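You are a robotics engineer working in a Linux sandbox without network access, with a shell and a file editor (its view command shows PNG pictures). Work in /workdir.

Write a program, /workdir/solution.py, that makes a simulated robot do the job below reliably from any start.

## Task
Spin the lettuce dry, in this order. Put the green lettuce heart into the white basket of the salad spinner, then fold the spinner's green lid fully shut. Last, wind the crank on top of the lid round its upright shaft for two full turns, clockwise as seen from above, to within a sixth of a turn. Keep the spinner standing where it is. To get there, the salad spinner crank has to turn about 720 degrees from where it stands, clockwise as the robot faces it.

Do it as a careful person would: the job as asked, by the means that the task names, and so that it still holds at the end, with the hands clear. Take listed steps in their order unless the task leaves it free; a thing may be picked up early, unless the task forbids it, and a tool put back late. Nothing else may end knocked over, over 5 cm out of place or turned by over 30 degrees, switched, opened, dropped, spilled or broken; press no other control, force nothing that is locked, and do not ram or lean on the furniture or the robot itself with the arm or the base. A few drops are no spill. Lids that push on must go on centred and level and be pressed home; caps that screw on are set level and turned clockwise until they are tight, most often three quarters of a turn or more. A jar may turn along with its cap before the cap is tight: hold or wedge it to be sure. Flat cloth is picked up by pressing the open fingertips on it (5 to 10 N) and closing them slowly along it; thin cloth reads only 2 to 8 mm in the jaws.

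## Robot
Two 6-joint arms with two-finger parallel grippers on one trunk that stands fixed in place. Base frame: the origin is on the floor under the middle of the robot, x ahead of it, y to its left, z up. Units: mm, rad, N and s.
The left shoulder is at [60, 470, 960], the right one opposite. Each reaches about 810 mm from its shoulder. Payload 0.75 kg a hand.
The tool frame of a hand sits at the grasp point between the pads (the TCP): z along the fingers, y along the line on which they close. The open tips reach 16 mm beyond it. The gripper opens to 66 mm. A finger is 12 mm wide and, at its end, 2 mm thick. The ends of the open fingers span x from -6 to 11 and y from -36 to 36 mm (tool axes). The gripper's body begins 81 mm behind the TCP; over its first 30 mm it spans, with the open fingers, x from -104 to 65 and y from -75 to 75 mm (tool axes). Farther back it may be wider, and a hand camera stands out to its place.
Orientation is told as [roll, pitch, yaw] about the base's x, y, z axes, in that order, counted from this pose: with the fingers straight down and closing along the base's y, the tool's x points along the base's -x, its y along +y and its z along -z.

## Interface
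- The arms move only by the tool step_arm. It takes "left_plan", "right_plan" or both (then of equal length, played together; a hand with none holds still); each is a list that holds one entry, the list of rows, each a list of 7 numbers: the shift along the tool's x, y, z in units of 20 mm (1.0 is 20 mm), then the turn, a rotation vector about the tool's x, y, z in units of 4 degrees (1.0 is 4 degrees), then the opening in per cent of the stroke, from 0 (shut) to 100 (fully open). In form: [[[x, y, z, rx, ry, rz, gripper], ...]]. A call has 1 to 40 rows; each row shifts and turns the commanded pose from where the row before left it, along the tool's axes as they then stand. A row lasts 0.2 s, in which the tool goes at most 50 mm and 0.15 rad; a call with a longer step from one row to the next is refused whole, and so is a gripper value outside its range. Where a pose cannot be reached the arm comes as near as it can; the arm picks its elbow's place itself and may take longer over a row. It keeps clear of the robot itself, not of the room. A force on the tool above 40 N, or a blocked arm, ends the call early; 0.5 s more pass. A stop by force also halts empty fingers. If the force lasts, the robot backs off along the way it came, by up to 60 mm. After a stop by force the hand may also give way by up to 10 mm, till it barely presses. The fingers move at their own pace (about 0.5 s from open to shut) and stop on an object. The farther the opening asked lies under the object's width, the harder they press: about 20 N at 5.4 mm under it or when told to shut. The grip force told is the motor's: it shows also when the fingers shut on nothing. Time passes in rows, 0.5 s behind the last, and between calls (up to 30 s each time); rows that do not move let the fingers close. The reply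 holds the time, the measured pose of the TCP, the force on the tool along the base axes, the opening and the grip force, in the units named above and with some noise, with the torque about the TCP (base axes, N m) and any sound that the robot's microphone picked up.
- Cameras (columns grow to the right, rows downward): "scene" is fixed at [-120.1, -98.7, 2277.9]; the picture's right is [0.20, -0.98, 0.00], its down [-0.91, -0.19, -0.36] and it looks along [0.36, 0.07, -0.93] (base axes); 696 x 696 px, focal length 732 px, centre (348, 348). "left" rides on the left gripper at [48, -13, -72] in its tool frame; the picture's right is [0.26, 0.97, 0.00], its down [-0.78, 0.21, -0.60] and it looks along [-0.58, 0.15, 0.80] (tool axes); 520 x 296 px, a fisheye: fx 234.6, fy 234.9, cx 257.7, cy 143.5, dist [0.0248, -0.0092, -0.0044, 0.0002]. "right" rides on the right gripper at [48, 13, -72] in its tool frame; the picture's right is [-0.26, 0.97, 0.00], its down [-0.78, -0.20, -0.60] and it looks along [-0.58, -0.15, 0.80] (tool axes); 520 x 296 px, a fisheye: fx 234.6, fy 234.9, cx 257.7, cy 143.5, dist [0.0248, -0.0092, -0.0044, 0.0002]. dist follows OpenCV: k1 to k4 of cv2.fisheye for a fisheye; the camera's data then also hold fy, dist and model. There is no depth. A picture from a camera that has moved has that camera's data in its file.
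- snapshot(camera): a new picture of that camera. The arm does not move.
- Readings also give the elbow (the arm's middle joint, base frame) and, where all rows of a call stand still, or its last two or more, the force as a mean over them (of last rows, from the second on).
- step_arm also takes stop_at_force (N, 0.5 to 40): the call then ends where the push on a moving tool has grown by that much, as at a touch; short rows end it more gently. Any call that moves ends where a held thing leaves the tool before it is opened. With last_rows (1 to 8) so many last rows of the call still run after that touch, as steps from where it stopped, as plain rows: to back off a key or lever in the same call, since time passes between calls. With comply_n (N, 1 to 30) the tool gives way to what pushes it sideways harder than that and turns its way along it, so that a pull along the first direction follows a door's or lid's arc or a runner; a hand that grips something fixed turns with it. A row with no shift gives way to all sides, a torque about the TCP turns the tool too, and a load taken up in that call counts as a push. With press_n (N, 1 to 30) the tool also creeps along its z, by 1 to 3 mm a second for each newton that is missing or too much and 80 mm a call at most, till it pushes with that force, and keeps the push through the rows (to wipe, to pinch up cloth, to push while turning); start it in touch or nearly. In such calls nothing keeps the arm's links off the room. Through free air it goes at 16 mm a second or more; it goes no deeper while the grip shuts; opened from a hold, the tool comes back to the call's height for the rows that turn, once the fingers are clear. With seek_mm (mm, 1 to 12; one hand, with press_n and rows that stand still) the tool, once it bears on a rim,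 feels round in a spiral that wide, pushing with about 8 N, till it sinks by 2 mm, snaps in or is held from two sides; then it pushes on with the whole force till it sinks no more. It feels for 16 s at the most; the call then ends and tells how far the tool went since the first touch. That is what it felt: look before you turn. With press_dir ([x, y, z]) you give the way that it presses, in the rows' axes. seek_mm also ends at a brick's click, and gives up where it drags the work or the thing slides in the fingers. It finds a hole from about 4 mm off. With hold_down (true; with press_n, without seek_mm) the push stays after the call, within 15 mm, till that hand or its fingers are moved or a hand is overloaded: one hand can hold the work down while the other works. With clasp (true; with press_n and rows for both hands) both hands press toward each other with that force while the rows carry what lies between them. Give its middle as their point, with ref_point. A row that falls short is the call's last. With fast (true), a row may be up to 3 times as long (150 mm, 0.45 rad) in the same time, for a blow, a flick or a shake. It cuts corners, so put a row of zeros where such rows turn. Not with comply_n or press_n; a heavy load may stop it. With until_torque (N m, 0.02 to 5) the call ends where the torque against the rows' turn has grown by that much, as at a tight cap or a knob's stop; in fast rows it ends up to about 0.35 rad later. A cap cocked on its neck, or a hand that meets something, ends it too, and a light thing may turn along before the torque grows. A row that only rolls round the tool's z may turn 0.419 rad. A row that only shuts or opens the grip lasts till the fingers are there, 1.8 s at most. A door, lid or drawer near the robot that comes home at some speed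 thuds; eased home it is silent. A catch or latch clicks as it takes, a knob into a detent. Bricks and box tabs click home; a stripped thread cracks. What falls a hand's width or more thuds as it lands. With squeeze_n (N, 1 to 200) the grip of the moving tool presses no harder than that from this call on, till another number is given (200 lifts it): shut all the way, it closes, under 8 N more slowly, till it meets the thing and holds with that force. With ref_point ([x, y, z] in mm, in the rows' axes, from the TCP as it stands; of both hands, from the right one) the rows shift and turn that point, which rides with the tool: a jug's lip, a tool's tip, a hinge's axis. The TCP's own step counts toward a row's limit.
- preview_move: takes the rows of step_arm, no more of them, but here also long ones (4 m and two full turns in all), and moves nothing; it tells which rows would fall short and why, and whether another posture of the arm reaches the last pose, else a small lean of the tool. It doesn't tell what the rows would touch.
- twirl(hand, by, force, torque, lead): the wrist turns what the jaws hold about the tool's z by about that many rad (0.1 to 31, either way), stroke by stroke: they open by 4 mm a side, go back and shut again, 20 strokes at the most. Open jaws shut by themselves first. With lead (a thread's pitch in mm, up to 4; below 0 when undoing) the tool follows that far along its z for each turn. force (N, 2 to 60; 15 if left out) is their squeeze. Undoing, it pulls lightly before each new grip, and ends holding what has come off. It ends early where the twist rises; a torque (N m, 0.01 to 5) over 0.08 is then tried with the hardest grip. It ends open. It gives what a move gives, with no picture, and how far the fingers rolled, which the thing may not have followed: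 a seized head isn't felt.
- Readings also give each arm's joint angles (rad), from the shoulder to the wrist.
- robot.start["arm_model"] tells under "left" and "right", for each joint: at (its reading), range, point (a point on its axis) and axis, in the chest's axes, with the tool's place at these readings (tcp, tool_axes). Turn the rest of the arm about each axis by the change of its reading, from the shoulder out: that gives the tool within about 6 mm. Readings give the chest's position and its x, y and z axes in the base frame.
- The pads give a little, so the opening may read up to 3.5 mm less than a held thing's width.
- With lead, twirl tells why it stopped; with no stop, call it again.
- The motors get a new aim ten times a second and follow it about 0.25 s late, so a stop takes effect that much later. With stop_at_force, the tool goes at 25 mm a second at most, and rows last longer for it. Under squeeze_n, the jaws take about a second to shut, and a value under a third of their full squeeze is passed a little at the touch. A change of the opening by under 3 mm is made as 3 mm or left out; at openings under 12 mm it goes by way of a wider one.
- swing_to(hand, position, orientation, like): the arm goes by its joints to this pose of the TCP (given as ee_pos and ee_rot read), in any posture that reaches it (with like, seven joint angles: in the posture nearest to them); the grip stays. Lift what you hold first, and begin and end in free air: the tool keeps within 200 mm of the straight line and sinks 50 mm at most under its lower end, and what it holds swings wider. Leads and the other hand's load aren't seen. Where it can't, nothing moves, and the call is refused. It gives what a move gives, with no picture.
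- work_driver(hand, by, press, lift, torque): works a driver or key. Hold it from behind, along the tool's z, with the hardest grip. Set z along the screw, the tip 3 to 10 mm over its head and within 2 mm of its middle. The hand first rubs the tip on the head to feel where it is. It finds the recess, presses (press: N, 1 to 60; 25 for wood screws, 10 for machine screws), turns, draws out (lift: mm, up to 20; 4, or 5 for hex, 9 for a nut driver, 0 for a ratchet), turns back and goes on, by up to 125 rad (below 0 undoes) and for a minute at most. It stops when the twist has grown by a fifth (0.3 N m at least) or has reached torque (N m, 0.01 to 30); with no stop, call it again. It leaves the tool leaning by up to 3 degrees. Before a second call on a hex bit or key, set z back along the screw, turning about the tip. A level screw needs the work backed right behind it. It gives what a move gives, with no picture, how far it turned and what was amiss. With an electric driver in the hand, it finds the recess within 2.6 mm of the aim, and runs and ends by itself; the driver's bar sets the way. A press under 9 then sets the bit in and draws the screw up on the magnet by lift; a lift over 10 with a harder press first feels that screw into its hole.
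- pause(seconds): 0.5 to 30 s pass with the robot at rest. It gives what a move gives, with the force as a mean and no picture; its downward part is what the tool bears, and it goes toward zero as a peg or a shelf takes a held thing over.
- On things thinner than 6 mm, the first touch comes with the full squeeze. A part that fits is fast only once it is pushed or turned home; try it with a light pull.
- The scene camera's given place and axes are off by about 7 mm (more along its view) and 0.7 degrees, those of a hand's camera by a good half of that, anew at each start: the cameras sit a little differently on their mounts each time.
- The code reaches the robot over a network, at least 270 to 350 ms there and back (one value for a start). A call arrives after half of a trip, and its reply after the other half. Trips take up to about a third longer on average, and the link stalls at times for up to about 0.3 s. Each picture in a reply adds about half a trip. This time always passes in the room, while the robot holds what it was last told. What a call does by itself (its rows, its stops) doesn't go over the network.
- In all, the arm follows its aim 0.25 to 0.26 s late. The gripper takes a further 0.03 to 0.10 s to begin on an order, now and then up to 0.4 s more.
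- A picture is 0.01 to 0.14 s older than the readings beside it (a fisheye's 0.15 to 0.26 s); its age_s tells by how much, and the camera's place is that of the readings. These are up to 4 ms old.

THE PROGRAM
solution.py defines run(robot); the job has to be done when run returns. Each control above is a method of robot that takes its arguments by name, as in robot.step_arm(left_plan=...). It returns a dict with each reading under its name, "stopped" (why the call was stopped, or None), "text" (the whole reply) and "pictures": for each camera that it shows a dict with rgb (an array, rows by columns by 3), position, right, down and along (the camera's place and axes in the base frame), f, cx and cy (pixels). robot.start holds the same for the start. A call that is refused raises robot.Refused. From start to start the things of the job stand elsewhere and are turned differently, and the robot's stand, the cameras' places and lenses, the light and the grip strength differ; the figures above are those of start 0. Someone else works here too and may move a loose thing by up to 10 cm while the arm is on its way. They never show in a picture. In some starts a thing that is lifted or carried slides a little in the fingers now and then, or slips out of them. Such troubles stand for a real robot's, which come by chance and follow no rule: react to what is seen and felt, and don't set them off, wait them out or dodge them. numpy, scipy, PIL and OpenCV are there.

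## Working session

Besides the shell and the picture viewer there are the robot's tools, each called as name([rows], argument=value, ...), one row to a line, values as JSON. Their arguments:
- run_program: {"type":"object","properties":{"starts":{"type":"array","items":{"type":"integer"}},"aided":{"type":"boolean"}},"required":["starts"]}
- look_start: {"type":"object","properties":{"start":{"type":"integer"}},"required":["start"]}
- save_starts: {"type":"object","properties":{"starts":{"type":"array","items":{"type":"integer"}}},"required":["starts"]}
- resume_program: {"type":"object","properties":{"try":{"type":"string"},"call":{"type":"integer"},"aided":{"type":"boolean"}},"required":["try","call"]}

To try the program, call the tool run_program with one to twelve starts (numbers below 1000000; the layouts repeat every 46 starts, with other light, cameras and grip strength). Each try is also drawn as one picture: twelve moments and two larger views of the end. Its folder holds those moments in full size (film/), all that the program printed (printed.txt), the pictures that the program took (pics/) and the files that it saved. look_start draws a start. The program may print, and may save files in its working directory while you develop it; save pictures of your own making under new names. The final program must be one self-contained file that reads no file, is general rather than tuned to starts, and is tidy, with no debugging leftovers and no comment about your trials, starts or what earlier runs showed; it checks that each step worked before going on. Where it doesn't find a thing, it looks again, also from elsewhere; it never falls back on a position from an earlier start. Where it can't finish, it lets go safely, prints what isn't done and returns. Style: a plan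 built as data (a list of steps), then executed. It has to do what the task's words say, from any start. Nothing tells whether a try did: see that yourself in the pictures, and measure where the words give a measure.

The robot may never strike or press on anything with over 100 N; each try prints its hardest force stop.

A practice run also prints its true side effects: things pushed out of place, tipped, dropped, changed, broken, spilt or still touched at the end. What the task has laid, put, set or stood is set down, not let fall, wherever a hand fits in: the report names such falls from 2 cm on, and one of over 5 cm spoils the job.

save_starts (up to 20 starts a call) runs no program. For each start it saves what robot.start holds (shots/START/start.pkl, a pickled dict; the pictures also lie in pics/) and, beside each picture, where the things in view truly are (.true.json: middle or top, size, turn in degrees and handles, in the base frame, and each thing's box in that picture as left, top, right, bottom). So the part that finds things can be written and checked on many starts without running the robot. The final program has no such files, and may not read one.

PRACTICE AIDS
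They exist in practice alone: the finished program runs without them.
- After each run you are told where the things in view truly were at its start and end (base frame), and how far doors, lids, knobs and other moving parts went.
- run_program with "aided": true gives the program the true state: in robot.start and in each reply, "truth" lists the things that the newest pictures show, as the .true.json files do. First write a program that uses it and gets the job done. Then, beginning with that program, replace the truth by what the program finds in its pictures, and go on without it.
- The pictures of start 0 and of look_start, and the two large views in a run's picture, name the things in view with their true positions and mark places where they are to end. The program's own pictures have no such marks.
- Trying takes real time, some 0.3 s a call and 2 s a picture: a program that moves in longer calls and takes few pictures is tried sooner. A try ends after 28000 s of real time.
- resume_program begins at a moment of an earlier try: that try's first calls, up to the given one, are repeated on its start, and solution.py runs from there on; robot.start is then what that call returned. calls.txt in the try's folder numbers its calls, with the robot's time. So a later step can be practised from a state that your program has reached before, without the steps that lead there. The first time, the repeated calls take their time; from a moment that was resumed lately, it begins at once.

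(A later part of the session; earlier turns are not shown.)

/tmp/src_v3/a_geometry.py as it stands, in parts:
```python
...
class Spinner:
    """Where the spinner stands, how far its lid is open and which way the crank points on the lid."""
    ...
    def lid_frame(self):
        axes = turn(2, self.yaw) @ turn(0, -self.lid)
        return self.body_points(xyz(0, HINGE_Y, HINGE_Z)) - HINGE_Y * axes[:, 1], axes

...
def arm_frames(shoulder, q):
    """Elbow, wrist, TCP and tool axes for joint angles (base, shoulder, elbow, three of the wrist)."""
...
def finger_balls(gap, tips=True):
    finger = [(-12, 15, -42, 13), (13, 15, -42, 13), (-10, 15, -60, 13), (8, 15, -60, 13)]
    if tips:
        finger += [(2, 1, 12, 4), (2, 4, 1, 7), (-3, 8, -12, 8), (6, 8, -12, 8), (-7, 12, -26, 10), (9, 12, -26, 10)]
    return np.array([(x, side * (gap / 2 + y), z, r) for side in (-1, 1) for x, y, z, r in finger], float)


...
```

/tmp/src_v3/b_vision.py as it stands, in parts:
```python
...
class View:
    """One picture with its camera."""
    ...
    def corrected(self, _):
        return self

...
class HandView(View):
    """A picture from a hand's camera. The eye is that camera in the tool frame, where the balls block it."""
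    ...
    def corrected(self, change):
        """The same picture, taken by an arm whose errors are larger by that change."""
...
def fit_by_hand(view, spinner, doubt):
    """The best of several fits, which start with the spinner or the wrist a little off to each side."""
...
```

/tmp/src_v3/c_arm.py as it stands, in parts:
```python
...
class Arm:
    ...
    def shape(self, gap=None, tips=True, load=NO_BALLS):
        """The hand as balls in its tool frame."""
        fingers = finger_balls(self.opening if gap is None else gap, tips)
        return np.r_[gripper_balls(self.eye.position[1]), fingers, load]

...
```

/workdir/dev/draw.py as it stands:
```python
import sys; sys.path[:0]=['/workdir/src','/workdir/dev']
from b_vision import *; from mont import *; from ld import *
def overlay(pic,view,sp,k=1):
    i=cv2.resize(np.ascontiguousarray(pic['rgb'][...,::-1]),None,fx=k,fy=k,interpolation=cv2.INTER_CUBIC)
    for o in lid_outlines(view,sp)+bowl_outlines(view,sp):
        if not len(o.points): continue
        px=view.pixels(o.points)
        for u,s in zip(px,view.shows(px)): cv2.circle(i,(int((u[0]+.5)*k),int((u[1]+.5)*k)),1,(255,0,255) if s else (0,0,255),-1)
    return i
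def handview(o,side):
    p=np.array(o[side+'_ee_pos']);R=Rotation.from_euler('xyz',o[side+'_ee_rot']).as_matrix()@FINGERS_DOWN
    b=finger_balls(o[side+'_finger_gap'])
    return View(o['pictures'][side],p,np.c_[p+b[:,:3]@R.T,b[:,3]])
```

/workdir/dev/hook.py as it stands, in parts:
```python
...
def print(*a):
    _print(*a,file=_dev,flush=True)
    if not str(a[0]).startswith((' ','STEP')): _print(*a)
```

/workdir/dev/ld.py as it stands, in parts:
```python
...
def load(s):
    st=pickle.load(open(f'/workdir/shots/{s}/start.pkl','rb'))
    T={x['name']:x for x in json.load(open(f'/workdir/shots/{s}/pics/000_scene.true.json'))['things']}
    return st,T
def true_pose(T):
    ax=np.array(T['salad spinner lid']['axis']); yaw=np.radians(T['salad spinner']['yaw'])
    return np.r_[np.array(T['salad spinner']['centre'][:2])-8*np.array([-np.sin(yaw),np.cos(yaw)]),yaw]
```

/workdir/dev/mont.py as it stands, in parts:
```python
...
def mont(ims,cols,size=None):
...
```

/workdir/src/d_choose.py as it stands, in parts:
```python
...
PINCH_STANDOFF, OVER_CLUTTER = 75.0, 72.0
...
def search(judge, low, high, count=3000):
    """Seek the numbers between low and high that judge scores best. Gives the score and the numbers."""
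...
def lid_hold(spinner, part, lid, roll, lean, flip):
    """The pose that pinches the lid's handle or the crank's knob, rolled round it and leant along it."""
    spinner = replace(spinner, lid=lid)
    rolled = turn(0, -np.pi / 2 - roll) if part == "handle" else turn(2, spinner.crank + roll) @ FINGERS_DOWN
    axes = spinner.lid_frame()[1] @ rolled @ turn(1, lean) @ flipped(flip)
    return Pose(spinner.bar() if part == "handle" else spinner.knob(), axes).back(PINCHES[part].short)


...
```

View /tmp/a.png

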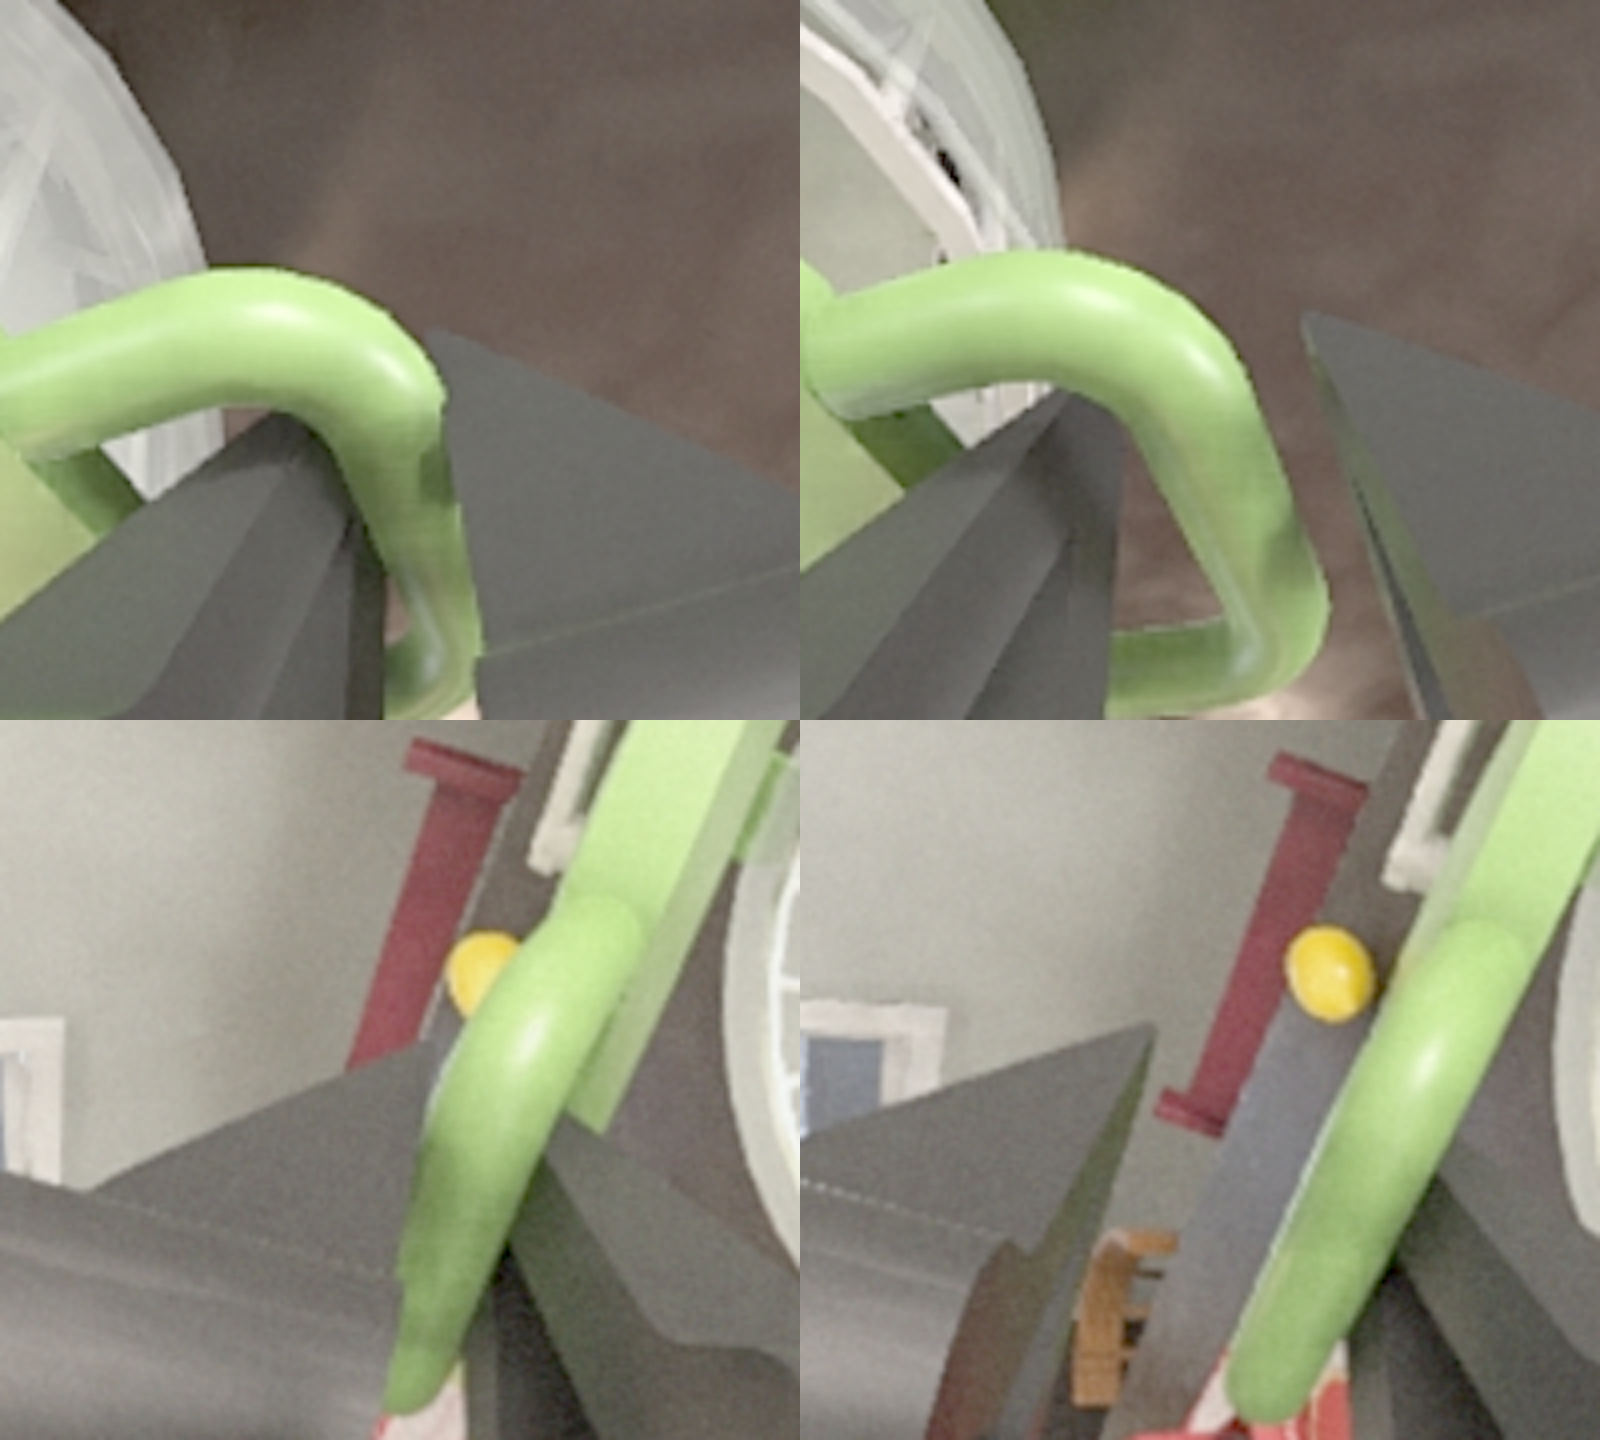

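```bash
cd /workdir && cat > dev/t_rel.py <<'E'
import sys,json,glob; sys.path[:0]=['/workdir/src','/workdir/dev']
from draw import *; from c_arm import *
import pickle
np.set_printoptions(legacy='1.25',suppress=True,linewidth=170)
def go(run,orig,side,lid,c,yaw,pos,rot,gap):
    f=glob.glob(f'/workdir/runs/{run}/pics/*{side}.png')[-1]; pic=json.load(open(f[:-4]+'.json')); pic['rgb']=cv2.imread(f)[...,::-1]
    log=pickle.load(open(f'/workdir/runs/{orig[0]}/log.pkl','rb')); err=[d for d in log if d['n']<=orig[1] and 'error' in d][-1]['error'][side]
    R=Rotation.from_euler('xyz',rot).as_matrix()@FINGERS_DOWN
    eye=View(pic); eye.position=(eye.position-pos)@R; eye.axes=R.T@eye.axes
    sh=np.array([60,470*(1 if side=='left' else -1),960.])
    v=HandView(pic,sh,eye,finger_balls(gap)).corrected(err)
    yaw=np.radians(yaw); sp=Spinner(np.r_[np.array(c)-8*np.array([-np.sin(yaw),np.cos(yaw)]),0],yaw,np.radians(lid))
    fit=fit_by_hand(v,sp,np.diag(np.r_[10,10,10,.1,[.001]*3,[.02]*3,[.1]*3,[.001]*3]**2))
    tcp,ax=arm_frames(sh,fit.view.joints+fit.view.error[:6])[2:]; o,la=fit.spinner.lid_frame()
    print(run,fit.count,fit.change[:4].round(2),'tcp in lid',((tcp-o)@la).round(1),'tip',((tcp+16*ax[:,2]-o)@la).round(1),'z',(ax[:,2]@la).round(2),'y',(ax[:,1]@la).round(2))
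    return overlay(pic,fit.view,fit.spinner,2)
ims=[go('024_start147',('020_start147',47),'right',0,(301,-32),-166,[261.3,119.2,864.1],[0.106,-0.218,0.246],6.4),
go('025_start147',('020_start147',47),'right',12.2,(298,-35),-163,[254.4,108.9,920.0],[0.108,-0.218,0.234],21.6),
go('022_start148',('020_start148',57),'left',93,(323,-12),-175,[331.3,-143.2,1142.5],[-0.969,-0.105,0.166],5.7),
go('021_start148',('020_start148',57),'left',45.5,(319,18),-174,[310.3,85.8,1053.0],[-1.154,-0.084,0.215],4.9),
go('023_start148',('020_start148',57),'left',41.5,(308,75),-175,[297.6,157.4,1045.1],[-1.263,-0.054,0.213],22.6)]
cv2.imwrite('/tmp/a.png',mont(ims,2))
E
python3 dev/t_rel.py
```

```text
024_start147 17 [-5.55  4.91  2.21  0.03] tcp in lid [   1.3 -138.1  -12.1] tip [  -1.6 -139.4  -27.8] z [-0.18 -0.08 -0.98] y [ 0.   -1.    0.09]
025_start147 39 [-5.61  2.31  1.37  0.01] tcp in lid [   1.5 -137.8  -11.2] tip [  -1.5 -135.7  -26.8] z [-0.19  0.13 -0.97] y [-0.04 -0.99 -0.13]
022_start148 100 [-2.4   3.07  1.4  -0.  ] tcp in lid [   0.6 -135.2   -1.1] tip [  -1.2 -126.3   12.1] z [-0.11  0.55  0.82] y [-0.01  0.83 -0.56]
021_start148 119 [-5.03  0.51  1.62 -0.03] tcp in lid [   2.9 -131.8   -3.4] tip [   0.9 -117.1    2.7] z [-0.12  0.92  0.38] y [ 0.    0.38 -0.92]
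023_start148 120 [-4.11  5.33 -1.25  0.01] tcp in lid [   2.3 -136.2    3.6] tip [   0.6 -121.8   10.3] z [-0.11  0.9   0.42] y [ 0.01  0.42 -0.91]
```

View /tmp/a.png

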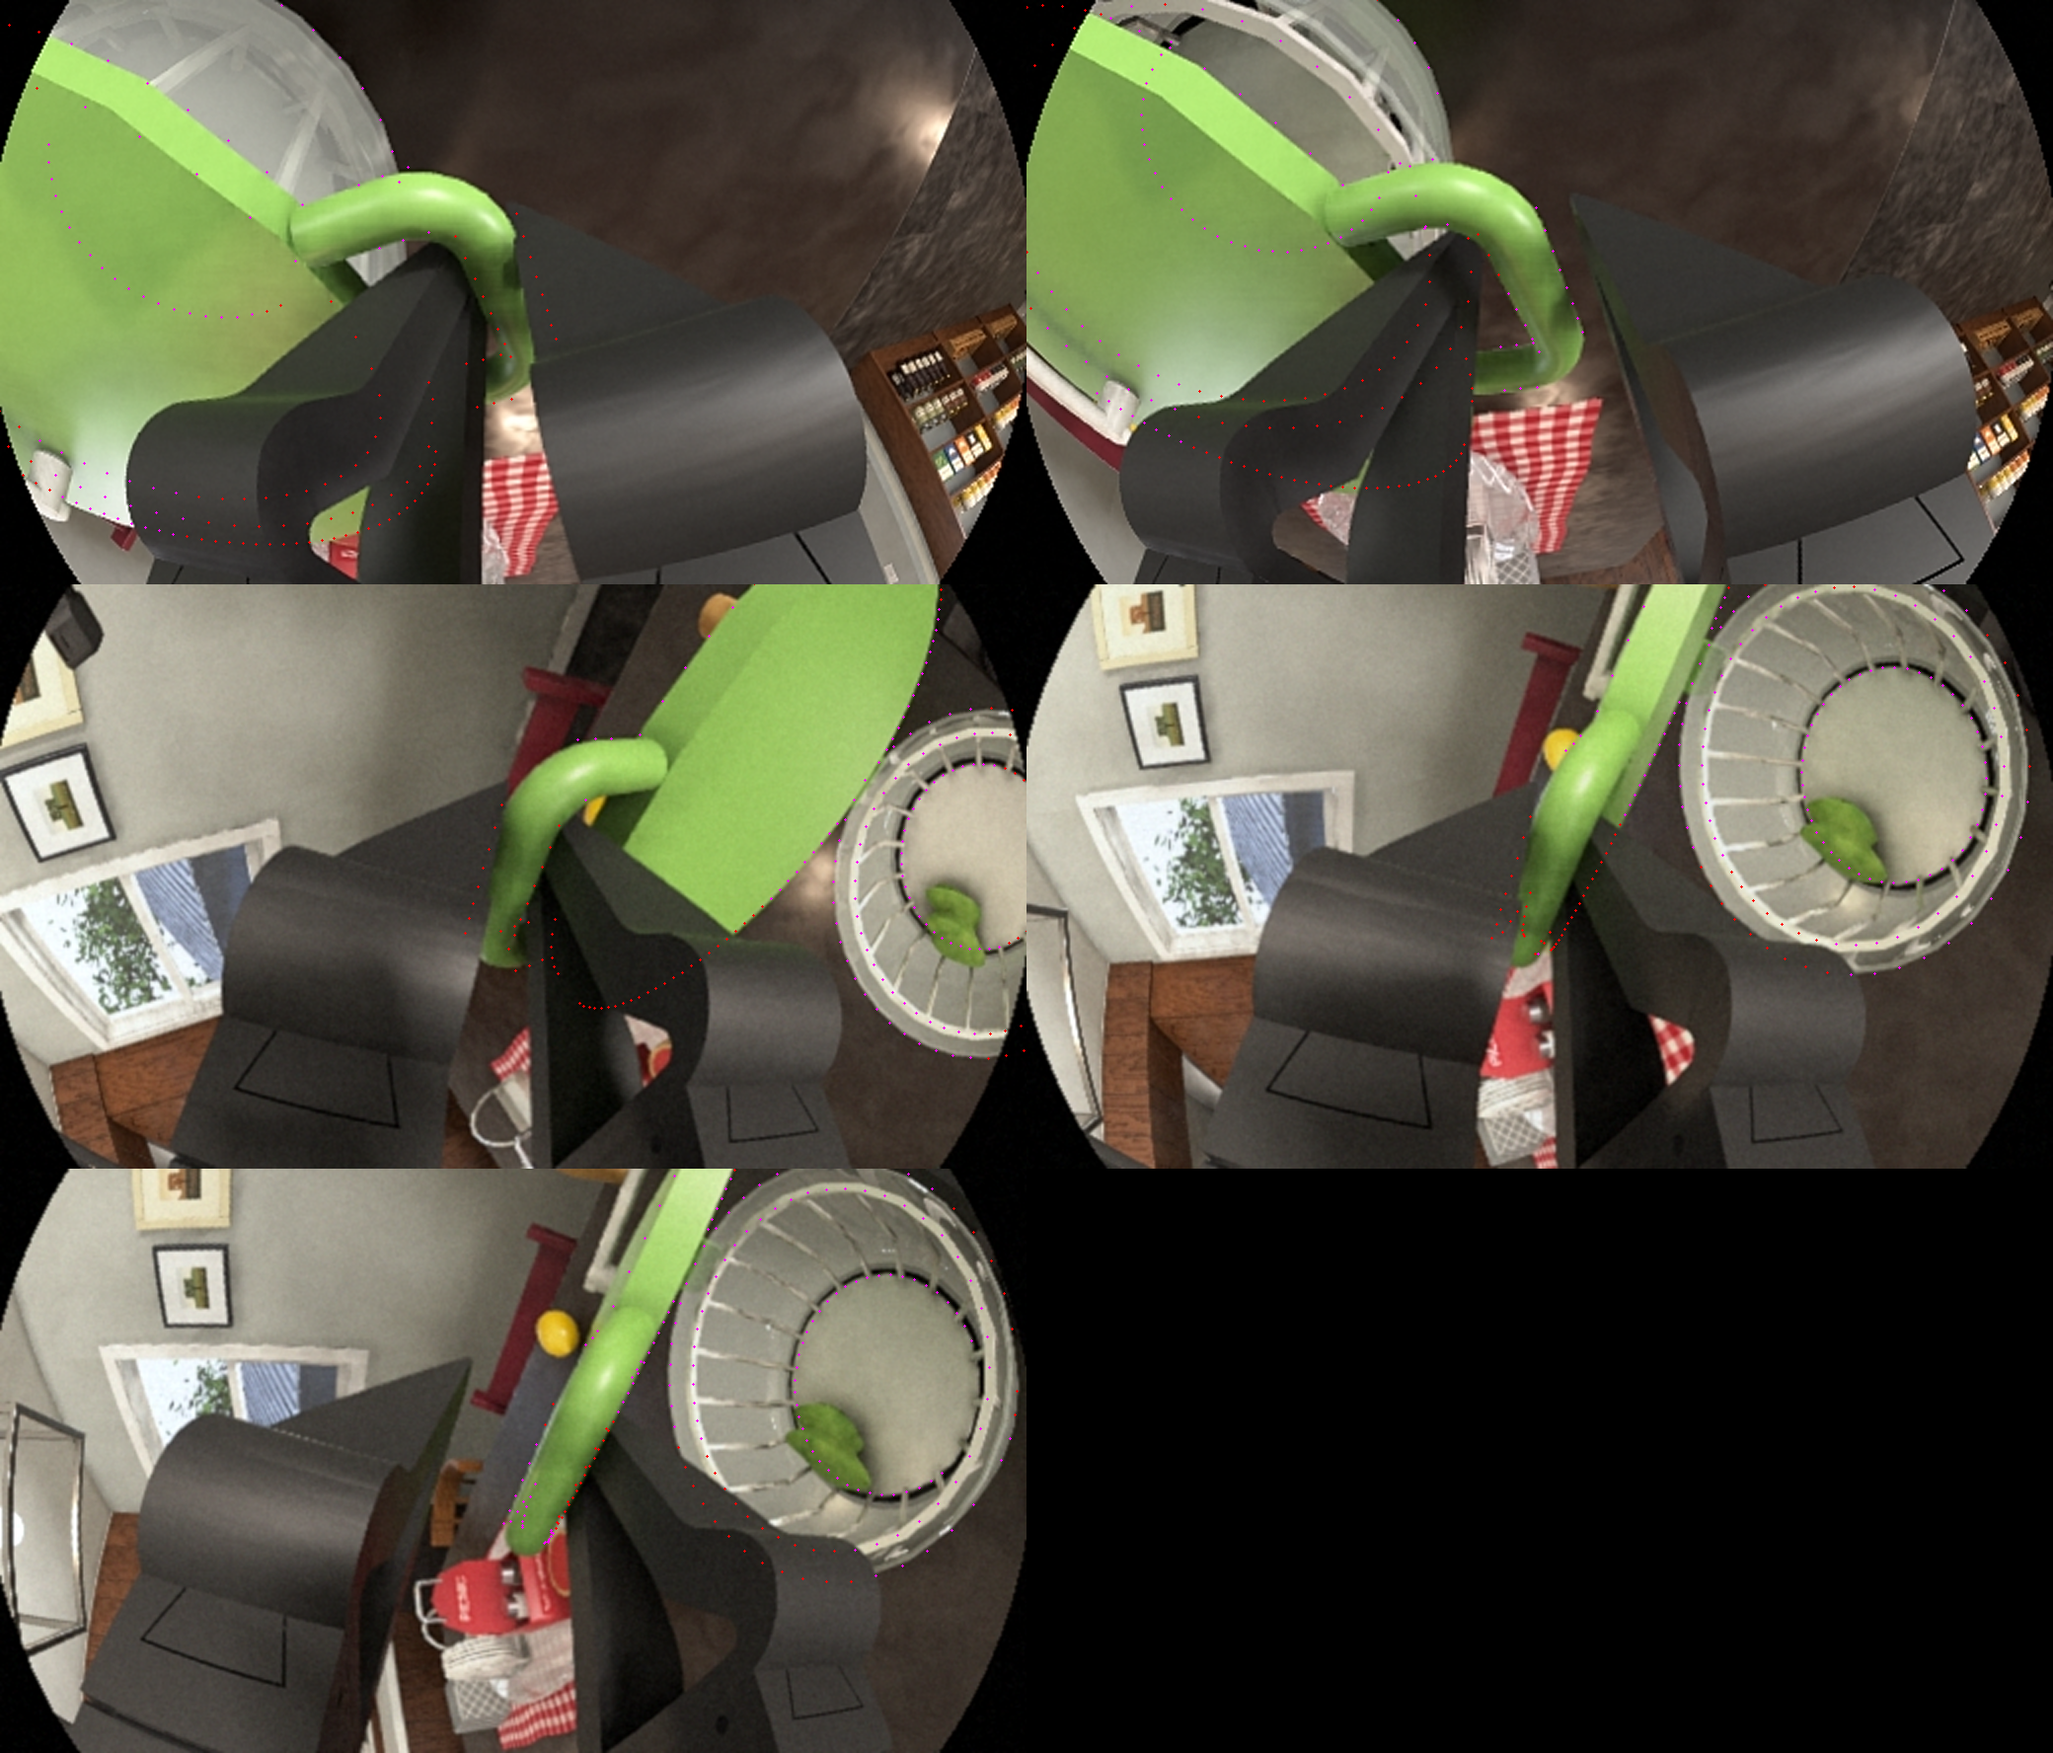

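```bash
cd /workdir && cat > dev/t_holds.py <<'E'
import sys,time; sys.path[:0]=['/workdir/src','/workdir/dev']
from e_job import *; from ld import *
from multiprocessing import Pool
np.set_printoptions(legacy='1.25',suppress=True,linewidth=200)
class Rb: pass
def choose(arm, spinner, part, rlo, rhi, maxlean):
    def pose_at(spinner, lid, roll, end_roll, lean, more_lean, flip):
        done = 1 - lid / LID_OPEN
        return lid_hold(spinner, part, lid, roll + (end_roll-roll) * done, lean + more_lean * done, flip)
    def judge(*numbers):
        roll, end, lean, more_lean, _ = numbers = np.array(numbers)
        steepest = np.maximum(np.abs(lean), np.abs(lean + more_lean))
        score = -3 * np.abs(end-roll) - 10 * np.abs(more_lean) - 8 * steepest ** 2
        allowed = steepest < maxlean
        if part == "handle": score -= 8*(roll**2+end**2)
        room, strain = np.where(allowed, np.inf, -np.inf), np.zeros(len(roll))
        stages = [(lid, 0, 24) for lid in np.linspace(0, LID_OPEN, 9)[[0, 8, 4, 2, 6, 1, 3, 5, 7]]]
        for lid, back, gap in stages + [(LID_OPEN, 0, 50), (LID_OPEN, PINCH_STANDOFF, 50), (0, 55, 24)]:
            left = room > -10
            pose = pose_at(spinner, lid, *numbers[:, left]).back(back)
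            here = arm.room(pose, arm.shape(gap, tips=False), replace(spinner, lid=lid), (part,), ())
            room[left], strain[left] = np.minimum(room[left], here), np.maximum(strain[left], arm.strain(pose))
        return score + 1.5 * np.minimum(room, 22) - 5 * strain
    rolls = ((rlo,rlo), (rhi,rhi)) if part == "handle" else ((-0.15, -.15), (0.15, .15))
    score, numbers = search(judge, (*rolls[0], -maxlean, -0.6, -1), (*rolls[1], maxlean, 0.6, 1), 8000)
    return score,arm.side[0],np.degrees(numbers[:4]).round().astype(int)
def one(s):
    st,T=load(s); x,y,yaw=true_pose(T); sp=Spinner(np.array([x,y,0]),yaw); rb=Rb(); rb.start=st
    A=Arm(rb,'left'),Arm(rb,'right'); out=f"{s:2} {round(x)} {round(y):4} {round(np.degrees(yaw)):4}"
    for args in (('crank',0,0,.95),('crank',0,0,1.3),('handle',-.6,.8,.95),('handle',-.6,.8,1.3),('handle',-1.2,1.4,1.3)):
        sc,side,n=max((choose(a,sp,*args) for a in A),key=lambda c:c[0])
        out+=' | '+(f"{side} {sc:3.0f} {n}" if np.isfinite(sc) else '-').ljust(23)
    return yaw,out
with Pool(4) as p:
    for _,l in sorted(p.map(one,range(36))): print(l)
E
cd dev && time OMP_NUM_THREADS=1 python3 t_holds.py
```

```text
10 323   -4 -175 | r  33 [-5 -5  0  0]     | r  33 [2 2 0 0]         | l -16 [ 1 -3 -5 -2]     | l -16 [-9 -4 -7  1]     | l  20 [-60   3  -7   0]
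14 368   70 -175 | r  31 [ 7  8 16  0]     | r  31 [ 7  9 14  2]     | l   8 [-34  46 -40  -1] | l  13 [-32  31 -48  -3] | l  24 [-48   0 -13   0]
 9 301  -24 -167 | r  33 [ 9  9 -1  0]     | r  33 [-8 -8  2  0]     | l -16 [-5  0  1  1]     | l -17 [11  0 12 -2]     | l  18 [-67   4   6   0]
30 393   89 -161 | r  32 [ 9  8 20  0]     | r  32 [ 1  2 21  0]     | l -18 [-11 -12 -15   0] | l -18 [ -3 -11 -14  -2] | l  23 [-50   4  -7   1]
16 442  100 -159 | r  31 [ 9  8 28  0]     | r  31 [ 8  8 29  0]     | l -21 [-10 -25  12  -1] | l -21 [-12 -26  13   3] | l  21 [-58  -7  -7   3]
19 362    3 -159 | r  33 [0 0 3 0]         | r  33 [-8 -8  4  0]     | l -16 [ 4 -4 11  0]     | l -15 [ 0 -2  7 -1]     | l  18 [-69  -4   7   0]
28 426  106 -144 | r  32 [ 6  6 23  0]     | r  32 [ 8  8 23  0]     | l -16 [-11  -6   5  -2] | l -17 [ 1 -8  3  2]     | l  21 [-56   6   9   0]
 0 369   73 -135 | r  32 [-6 -6 17  0]     | r  32 [-8 -7 16  0]     | r -13 [ 24  46 -51   1] | r -12 [  9  46 -50   0] | l  18 [-51  12  25   5]
12 449  139 -127 | r  26 [-6 -5 50  0]     | r  26 [-8 -6 49 -1]     | l -17 [  3   2 -24  -1] | r -15 [ 28  46 -69   2] | l  19 [-54   9  24   1]
27 365  -68  -97 | -                       | r  22 [-9 -8 65  0]     | r  17 [-34  46 -22  14] | r  17 [-34  46 -23  15] | r  18 [-38  49 -19   2]
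25 343   86  -92 | -                       | l   7 [ -4   0 -71   3] | l  18 [-34  46  19 -10] | l  18 [-34  46  19 -10] | l  18 [-39  47  13  -3]
33 405   35  -91 | -                       | l -25 [  0  -1 -63  -1] | l  10 [-34  46  45 -27] | l   9 [-34  46  46 -28] | l  14 [-52  48  24   0]
22 350   42  -78 | -                       | l  21 [  4   2 -65   0] | l  17 [-34  46  22 -14] | l  17 [-34  46  23 -15] | l  17 [-41  49  18   0]
11 361   13  -70 | -                       | l  22 [ -3  -7 -61   0] | l  16 [-27  46  31 -23] | l  16 [-22  46  34 -26] | l  17 [-23  51  33 -10]
34 384   16  -69 | -                       | l  21 [  4  -5 -64   0] | l  17 [-28  46  33 -14] | l  17 [-34  46  28 -10] | l  18 [-31  49  32  -2]
26 393  -24  -52 | l  27 [  6   6 -45   0] | l  27 [  6   6 -46   0] | l  13 [ 14  46  39 -12] | l  13 [ -4  46  37 -11] | l  19 [ 4 53 39 -1]    
17 466  106  -43 | l  28 [  8   7 -41   0] | l  28 [  8   8 -42   0] | l  28 [-8 13 33 -2]     | l  28 [-6 13 33 -1]     | l  28 [-8 14 33 -1]    
23 390   60  -38 | l  32 [  6   5 -22   0] | l  32 [  3   3 -23   0] | l  24 [14 41 29  0]     | l  24 [12 41 29  0]     | l  24 [15 42 28  0]    
 2 398 -101  -26 | l  26 [ -7  -9 -43  -1] | l  26 [ -7  -8 -43  -1] | r -16 [-4 -8 -2  0]     | r -15 [-8 -7 -1  1]     | r  23 [-52   4  -3   0]
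 7 531   71  -15 | l  31 [ -6  -7 -30   0] | l  30 [ -4  -4 -31   0] | r -21 [-16 -25   5  -3] | l  -4 [ 9 32 63 11]     | l  -6 [ 1 40 62  9]    
15 441  -90   -3 | -                       | l -25 [  2  -9 -62   2] | r  10 [-34  36  47 -27] | r  14 [-26  22  65   0] | r  23 [-50   3  23   0]
 1 561   69   -2 | l  28 [ -6  -8 -37   0] | l  28 [ -6  -8 -37  -1] | r -23 [ -8 -26  17   1] | r -25 [ -1 -26  11   6] | r -23 [-13 -27  22  -2]
 5 448  -75   11 | -                       | r -26 [  5  -4 -64   0] | r  23 [-34  -3  39  -1] | r  23 [-34  -4  39  -1] | r  24 [-41  -3  34  -1]
20 402  -29   23 | l  28 [ -5  -9 -41   0] | l  28 [ -9  -9 -43   0] | r  25 [-34  -7  38   0] | r  25 [-34  -7  38   0] | r  25 [-35  -7  37   0]
 3 484   -9   56 | r  27 [  7   7 -45   0] | r  27 [  7   7 -46   0] | r  21 [11 22 54  1]     | r  21 [10 11 59  0]     | r  21 [12 22 56  0]    
21 438   20   58 | l  28 [ 0  0 43  0]     | l  28 [-1 -1 43  0]     | r  23 [13 14 51  0]     | r  23 [11 13 52  0]     | r  23 [ 8 15 52  0]    
13 392  105   75 | l  30 [ -4  -4 -27   0] | l  30 [ -8  -7 -27   0] | -                       | r   1 [ 3 33 70  0]     | r   2 [-16  26  69   5]
24 478  114   75 | l  33 [ 0  0 -6  0]     | l  33 [-2 -2 -4  0]     | -                       | -                       | -                      
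35 436   60   75 | l  33 [7 7 4 0]         | l  33 [1 1 6 0]         | -                       | r -13 [-15  42  71   3] | r -11 [ 9 50 69  0]    
29 438   55   87 | l  33 [-8 -8 -5  0]     | l  33 [ 0 -1 -4  0]     | -                       | -                       | l -31 [ 10  80 -55  -4]
32 392   78   95 | l  31 [-6 -5 -5  0]     | l  31 [ 0  1 -5  0]     | l  17 [ 11  42 -53   0] | l  18 [ 11  13 -67   0] | l  18 [ 16  16 -67   0]
 4 458   60  100 | l  33 [2 2 4 0]         | l  33 [0 0 4 0]         | -                       | l  -2 [ 11  32 -73  -1] | l  -4 [  7  63 -54   0]
 6 447   48  101 | l  33 [-1 -1  4  0]     | l  33 [-1 -2  5  0]     | -                       | l   6 [  6  24 -71  -1] | l   6 [  6  24 -70  -3]
31 553   29  142 | l  25 [-6 -8 48 -3]     | l  25 [ 7  8 48  0]     | l  20 [-27   7 -53   1] | l  23 [ -1   0 -60   0] | l  23 [ -2   1 -61   0]
 8 347    6  174 | r  33 [ 0  0 -3  0]     | r  33 [-8 -8 -3  0]     | l -20 [-27 -25   3   1] | l -19 [ -4 -25   5  -2] | l  22 [-55  -5 -17   1]
18 371   31  179 | r  32 [7 6 9 0]         | r  32 [8 8 9 0]         | l -20 [-28 -25   5  -3] | l -19 [-11 -25   1   1] | l  22 [-54   0 -16   0]
real	0m14.571s
user	0m26.982s
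sys	0m0.851s
```

```bash
cd /workdir && for r in runs/*; do if [ -f $r/dev.txt ] && grep -q "lid .* crank" $r/dev.txt; then echo "== $r"; grep -A16 -E "^  lid (left|right) crank" $r/dev.txt | grep -v seen | cut -c1-110; grep -m1 truth $r/moves.txt | cut -c1-120; fi; done 2>/dev/null | head -120
```

```text
== runs/011_start1
  lid left crank 14
  wound 0.0 0.59
  fold 77.0 [  3.5   3.4 -11.2] 23.6
      lid 76.5 16.2 [561.0, 78.0, 806.0] -2.0 0
  fold 56.0 [  2.1   0.7 -10.8] 23.6
      lid 51.6 18.2 [561.0, 78.0, 806.0] -2.0 0
  fold 38.0 [-0.5  3.1 -0.7] 23.6
      lid 35.2 5.5 [558.0, 81.0, 806.0] 1.0 0
  fold 20.0 [2.2 2.  9.7] 22.8
      lid 20.9 -3.6 [557.0, 81.0, 806.0] 1.0 0
  fold 4.0 [1.5 0.8 8.2] 22.8
      lag 30.0 crank -3.6 h 72.0 [557.0, 82.0, 807.0] 2.0 est -2.0
  ! 72 ['heard: click']
  shut click 4 [3.4 3.4 6.6] 22.8
STEP wind the crank two turns clockwise
1 truth e heart [454.0, -215.0, 766.0]    | spinner [561.0, 77.0, 806.0] -2.0 0  | ner lid 95.0   [[566.0, 209.0, 1139.0
== runs/011_start3
1 truth e heart [721.0, -149.0, 766.0]    | spinner [477.0, -5.0, 806.0] 56.0 0  | ner lid 95.0   [[368.0, 69.0, 1139.0]
== runs/011_start4
  lid left crank 17
  wound 0.0 0.95
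  fold 77.0 [-2.2 -1.2  0.2] 23.6
      lid 77.9 3.2 [450.0, 59.0, 806.0] 100.0 0
  fold 56.0 [ 0.7 -1.3 -0.2] 23.6
      lid 55.2 4.4 [450.0, 59.0, 806.0] 100.0 0
  fold 38.0 [-3.3  1.9  6.4] 23.6
      lid 40.2 -1.2 [447.0, 58.0, 806.0] 97.0 0
  fold 20.0 [0.3 0.8 4.9] 23.6
      lid 21.0 -1.3 [447.0, 58.0, 806.0] 97.0 0
  fold 4.0 [1.8 0.3 3.1] 23.6
      lag 6.0 crank -1.0 h 68.0 [447.0, 58.0, 806.0] 97.0 est 100.0
  ! 74 ['heard: click']
  shut click 4 [1.7 0.3 2.8] 23.6
STEP wind the crank two turns clockwise
1 truth e heart [404.0, -215.0, 766.0]    | spinner [450.0, 59.0, 806.0] 100.0 0  | ner lid 95.0   [[320.0, 36.0, 1139.0
== runs/011_start6
  lid left crank 17
  wound 0.0 1.25
  fold 77.0 [-1.5 -0.9  0.2] 22.9
      lid 77.7 0.5 [439.0, 46.0, 806.0] 100.0 0
  fold 56.0 [ 0.9 -0.4 -0.5] 22.7
      lid 55.1 2.4 [439.0, 45.0, 806.0] 100.0 0
  fold 38.0 [-0.8  3.  10.1] 18.7
      lid 40.1 -2.3 [437.0, 46.0, 806.0] 99.0 0
  ! 68 ['stopped in row 6 (left hand): the held thing left the tool; the commanded pose is now the measured on
fold the lid shut: left arm: stopped in row 6 (left hand): the held thing left the tool; the commanded pose is
  ! 69 ['heard: click']
STEP find the spinner
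STEP find the lettuce
STEP share out the work between the hands
STEP pick up the lettuce
1 truth e heart [404.0, -215.0, 766.0]    | spinner [439.0, 46.0, 806.0] 101.0 0  | ner lid 95.0   [[309.0, 21.0, 1139.0
== runs/012_start10
1 truth e heart [404.0, -215.0, 766.0]    | spinner [324.0, -12.0, 806.0] -175.0 0  | ner lid 95.0   [[335.0, -144.0, 11
== runs/012_start24
  lid left crank 17
  wound 0.0 1.59
  fold 77.0 [ 0.2  1.2 -0.9] 21.2
      lid 77.6 3.8 [470.0, 112.0, 806.0] 73.0 0
  fold 56.0 [-1.1  1.6  0. ] 21.2
      lid 57.1 3.9 [470.0, 112.0, 806.0] 73.0 0
  fold 38.0 [ 0.   0.6 -0.3] 21.2
      lid 38.3 4.1 [470.0, 112.0, 806.0] 73.0 0
  fold 20.0 [ 0.6  0.1 -1. ] 21.2
      lid 19.8 4.1 [470.0, 112.0, 806.0] 73.0 0
  fold 4.0 [ 0.2 -0.  -1.1] 21.2
      lag 6.0 crank 4.2 h 57.0 [470.0, 112.0, 806.0] 73.0 est 75.0
  ! 58 ['heard: click']
1 truth e heart [404.0, -215.0, 766.0]    | spinner [470.0, 116.0, 806.0] 75.0 0  | ner lid 95.0   [[343.0, 151.0, 1139.
== runs/012_start31
1 truth e heart [604.0, -315.0, 766.0]    | spinner [548.0, 23.0, 806.0] 142.0 0  | ner lid 95.0   [[467.0, -82.0, 1139.
== runs/012_start6
  lid left crank 17
  wound 0.0 1.25
  fold 77.0 [-1.5 -0.9  0.8] 21.1
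      lid 78.0 1.4 [439.0, 46.0, 806.0] 100.0 0
  fold 56.0 [ 0.3 -0.6  0.9] 21.1
      lid 56.3 1.9 [439.0, 45.0, 806.0] 100.0 0
  fold 38.0 [-0.3  0.3  0.9] 20.9
      lid 38.2 1.8 [437.0, 46.0, 806.0] 99.0 0
  fold 20.0 [-0.4 -0.7  1.1] 20.9
      lid 20.2 1.9 [437.0, 46.0, 806.0] 99.0 0
  fold 4.0 [ 0.1 -1.3  0.6] 20.9
      lag -7.0 crank 2.0 h 59.0 [437.0, 46.0, 806.0] 99.0 est 101.0
  ! 68 ['heard: click']
  shut click 4 [-0.3 -0.3  0.5] 20.9
STEP wind the crank two turns clockwise
1 truth e heart [404.0, -215.0, 766.0]    | spinner [439.0, 46.0, 806.0] 101.0 0  | ner lid 95.0   [[309.0, 21.0, 1139.0
== runs/012_start7
  lid left crank 15
  wound 0.0 0.81
  fold 77.0 [ 2.9  2.  -4.3] 22.0
      lid 77.9 8.0 [533.0, 79.0, 806.0] -15.0 0
  fold 56.0 [ 0.7 -0.9 -4. ] 21.7
      lid 54.3 8.0 [533.0, 80.0, 806.0] -14.0 0
  fold 38.0 [0.1 4.9 0.1] 21.6
      lid 38.1 5.0 [532.0, 82.0, 806.0] -13.0 0
  fold 20.0 [ 1.   1.8 -0.3] 21.4
      lid 19.0 3.7 [532.0, 82.0, 806.0] -13.0 0
  fold 4.0 [ 2.3  1.2 -0.4] 21.4
      lag 9.0 crank 3.4 h 58.0 [532.0, 82.0, 806.0] -13.0 est -15.0
  ! 71 ['heard: click']
  shut click 4 [2.5 1.6 1.3] 21.4
STEP wind the crank two turns clockwise
1 truth e heart [454.0, -215.0, 766.0]    | spinner [533.0, 79.0, 806.0] -15.0 0  | ner lid 95.0   [[568.0, 206.0, 1139.
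== runs/012_start9
1 truth e heart [354.0, -215.0, 766.0]    | spinner [303.0, -32.0, 806.0] -167.0 0  | ner lid 95.0   [[332.0, -161.0, 11
== runs/013_start11
1 truth e heart [354.0, -265.0, 766.0]    | spinner [369.0, 16.0, 806.0] -70.0 0  | ner lid 95.0   [[494.0, 60.0, 1139.0
== runs/013_start13
1 truth e heart [404.0, -215.0, 766.0]    | spinner [384.0, 107.0, 806.0] 75.0 0  | ner lid 95.0   [[257.0, 142.0, 1139.
== runs/013_start18
1 truth e heart [454.0, -215.0, 766.0]    | spinner [371.0, 23.0, 806.0] 179.0 0  | ner lid 95.0   [[370.0, -109.0, 1139
== runs/013_start22
1 truth e heart [354.0, -265.0, 766.0]    | spinner [358.0, 44.0, 806.0] -78.0 0  | ner lid 95.0   [[487.0, 70.0, 1139.0
== runs/013_start27
1 truth e heart [404.0, -315.0, 766.0]    | spinner [373.0, -69.0, 806.0] -97.0 0  | ner lid 95.0   [[504.0, -86.0, 1139
== runs/013_start33
1 truth e heart [454.0, -215.0, 766.0]    | spinner [413.0, 35.0, 806.0] -91.0 0  | ner lid 95.0   [[545.0, 32.0, 1139.0
```

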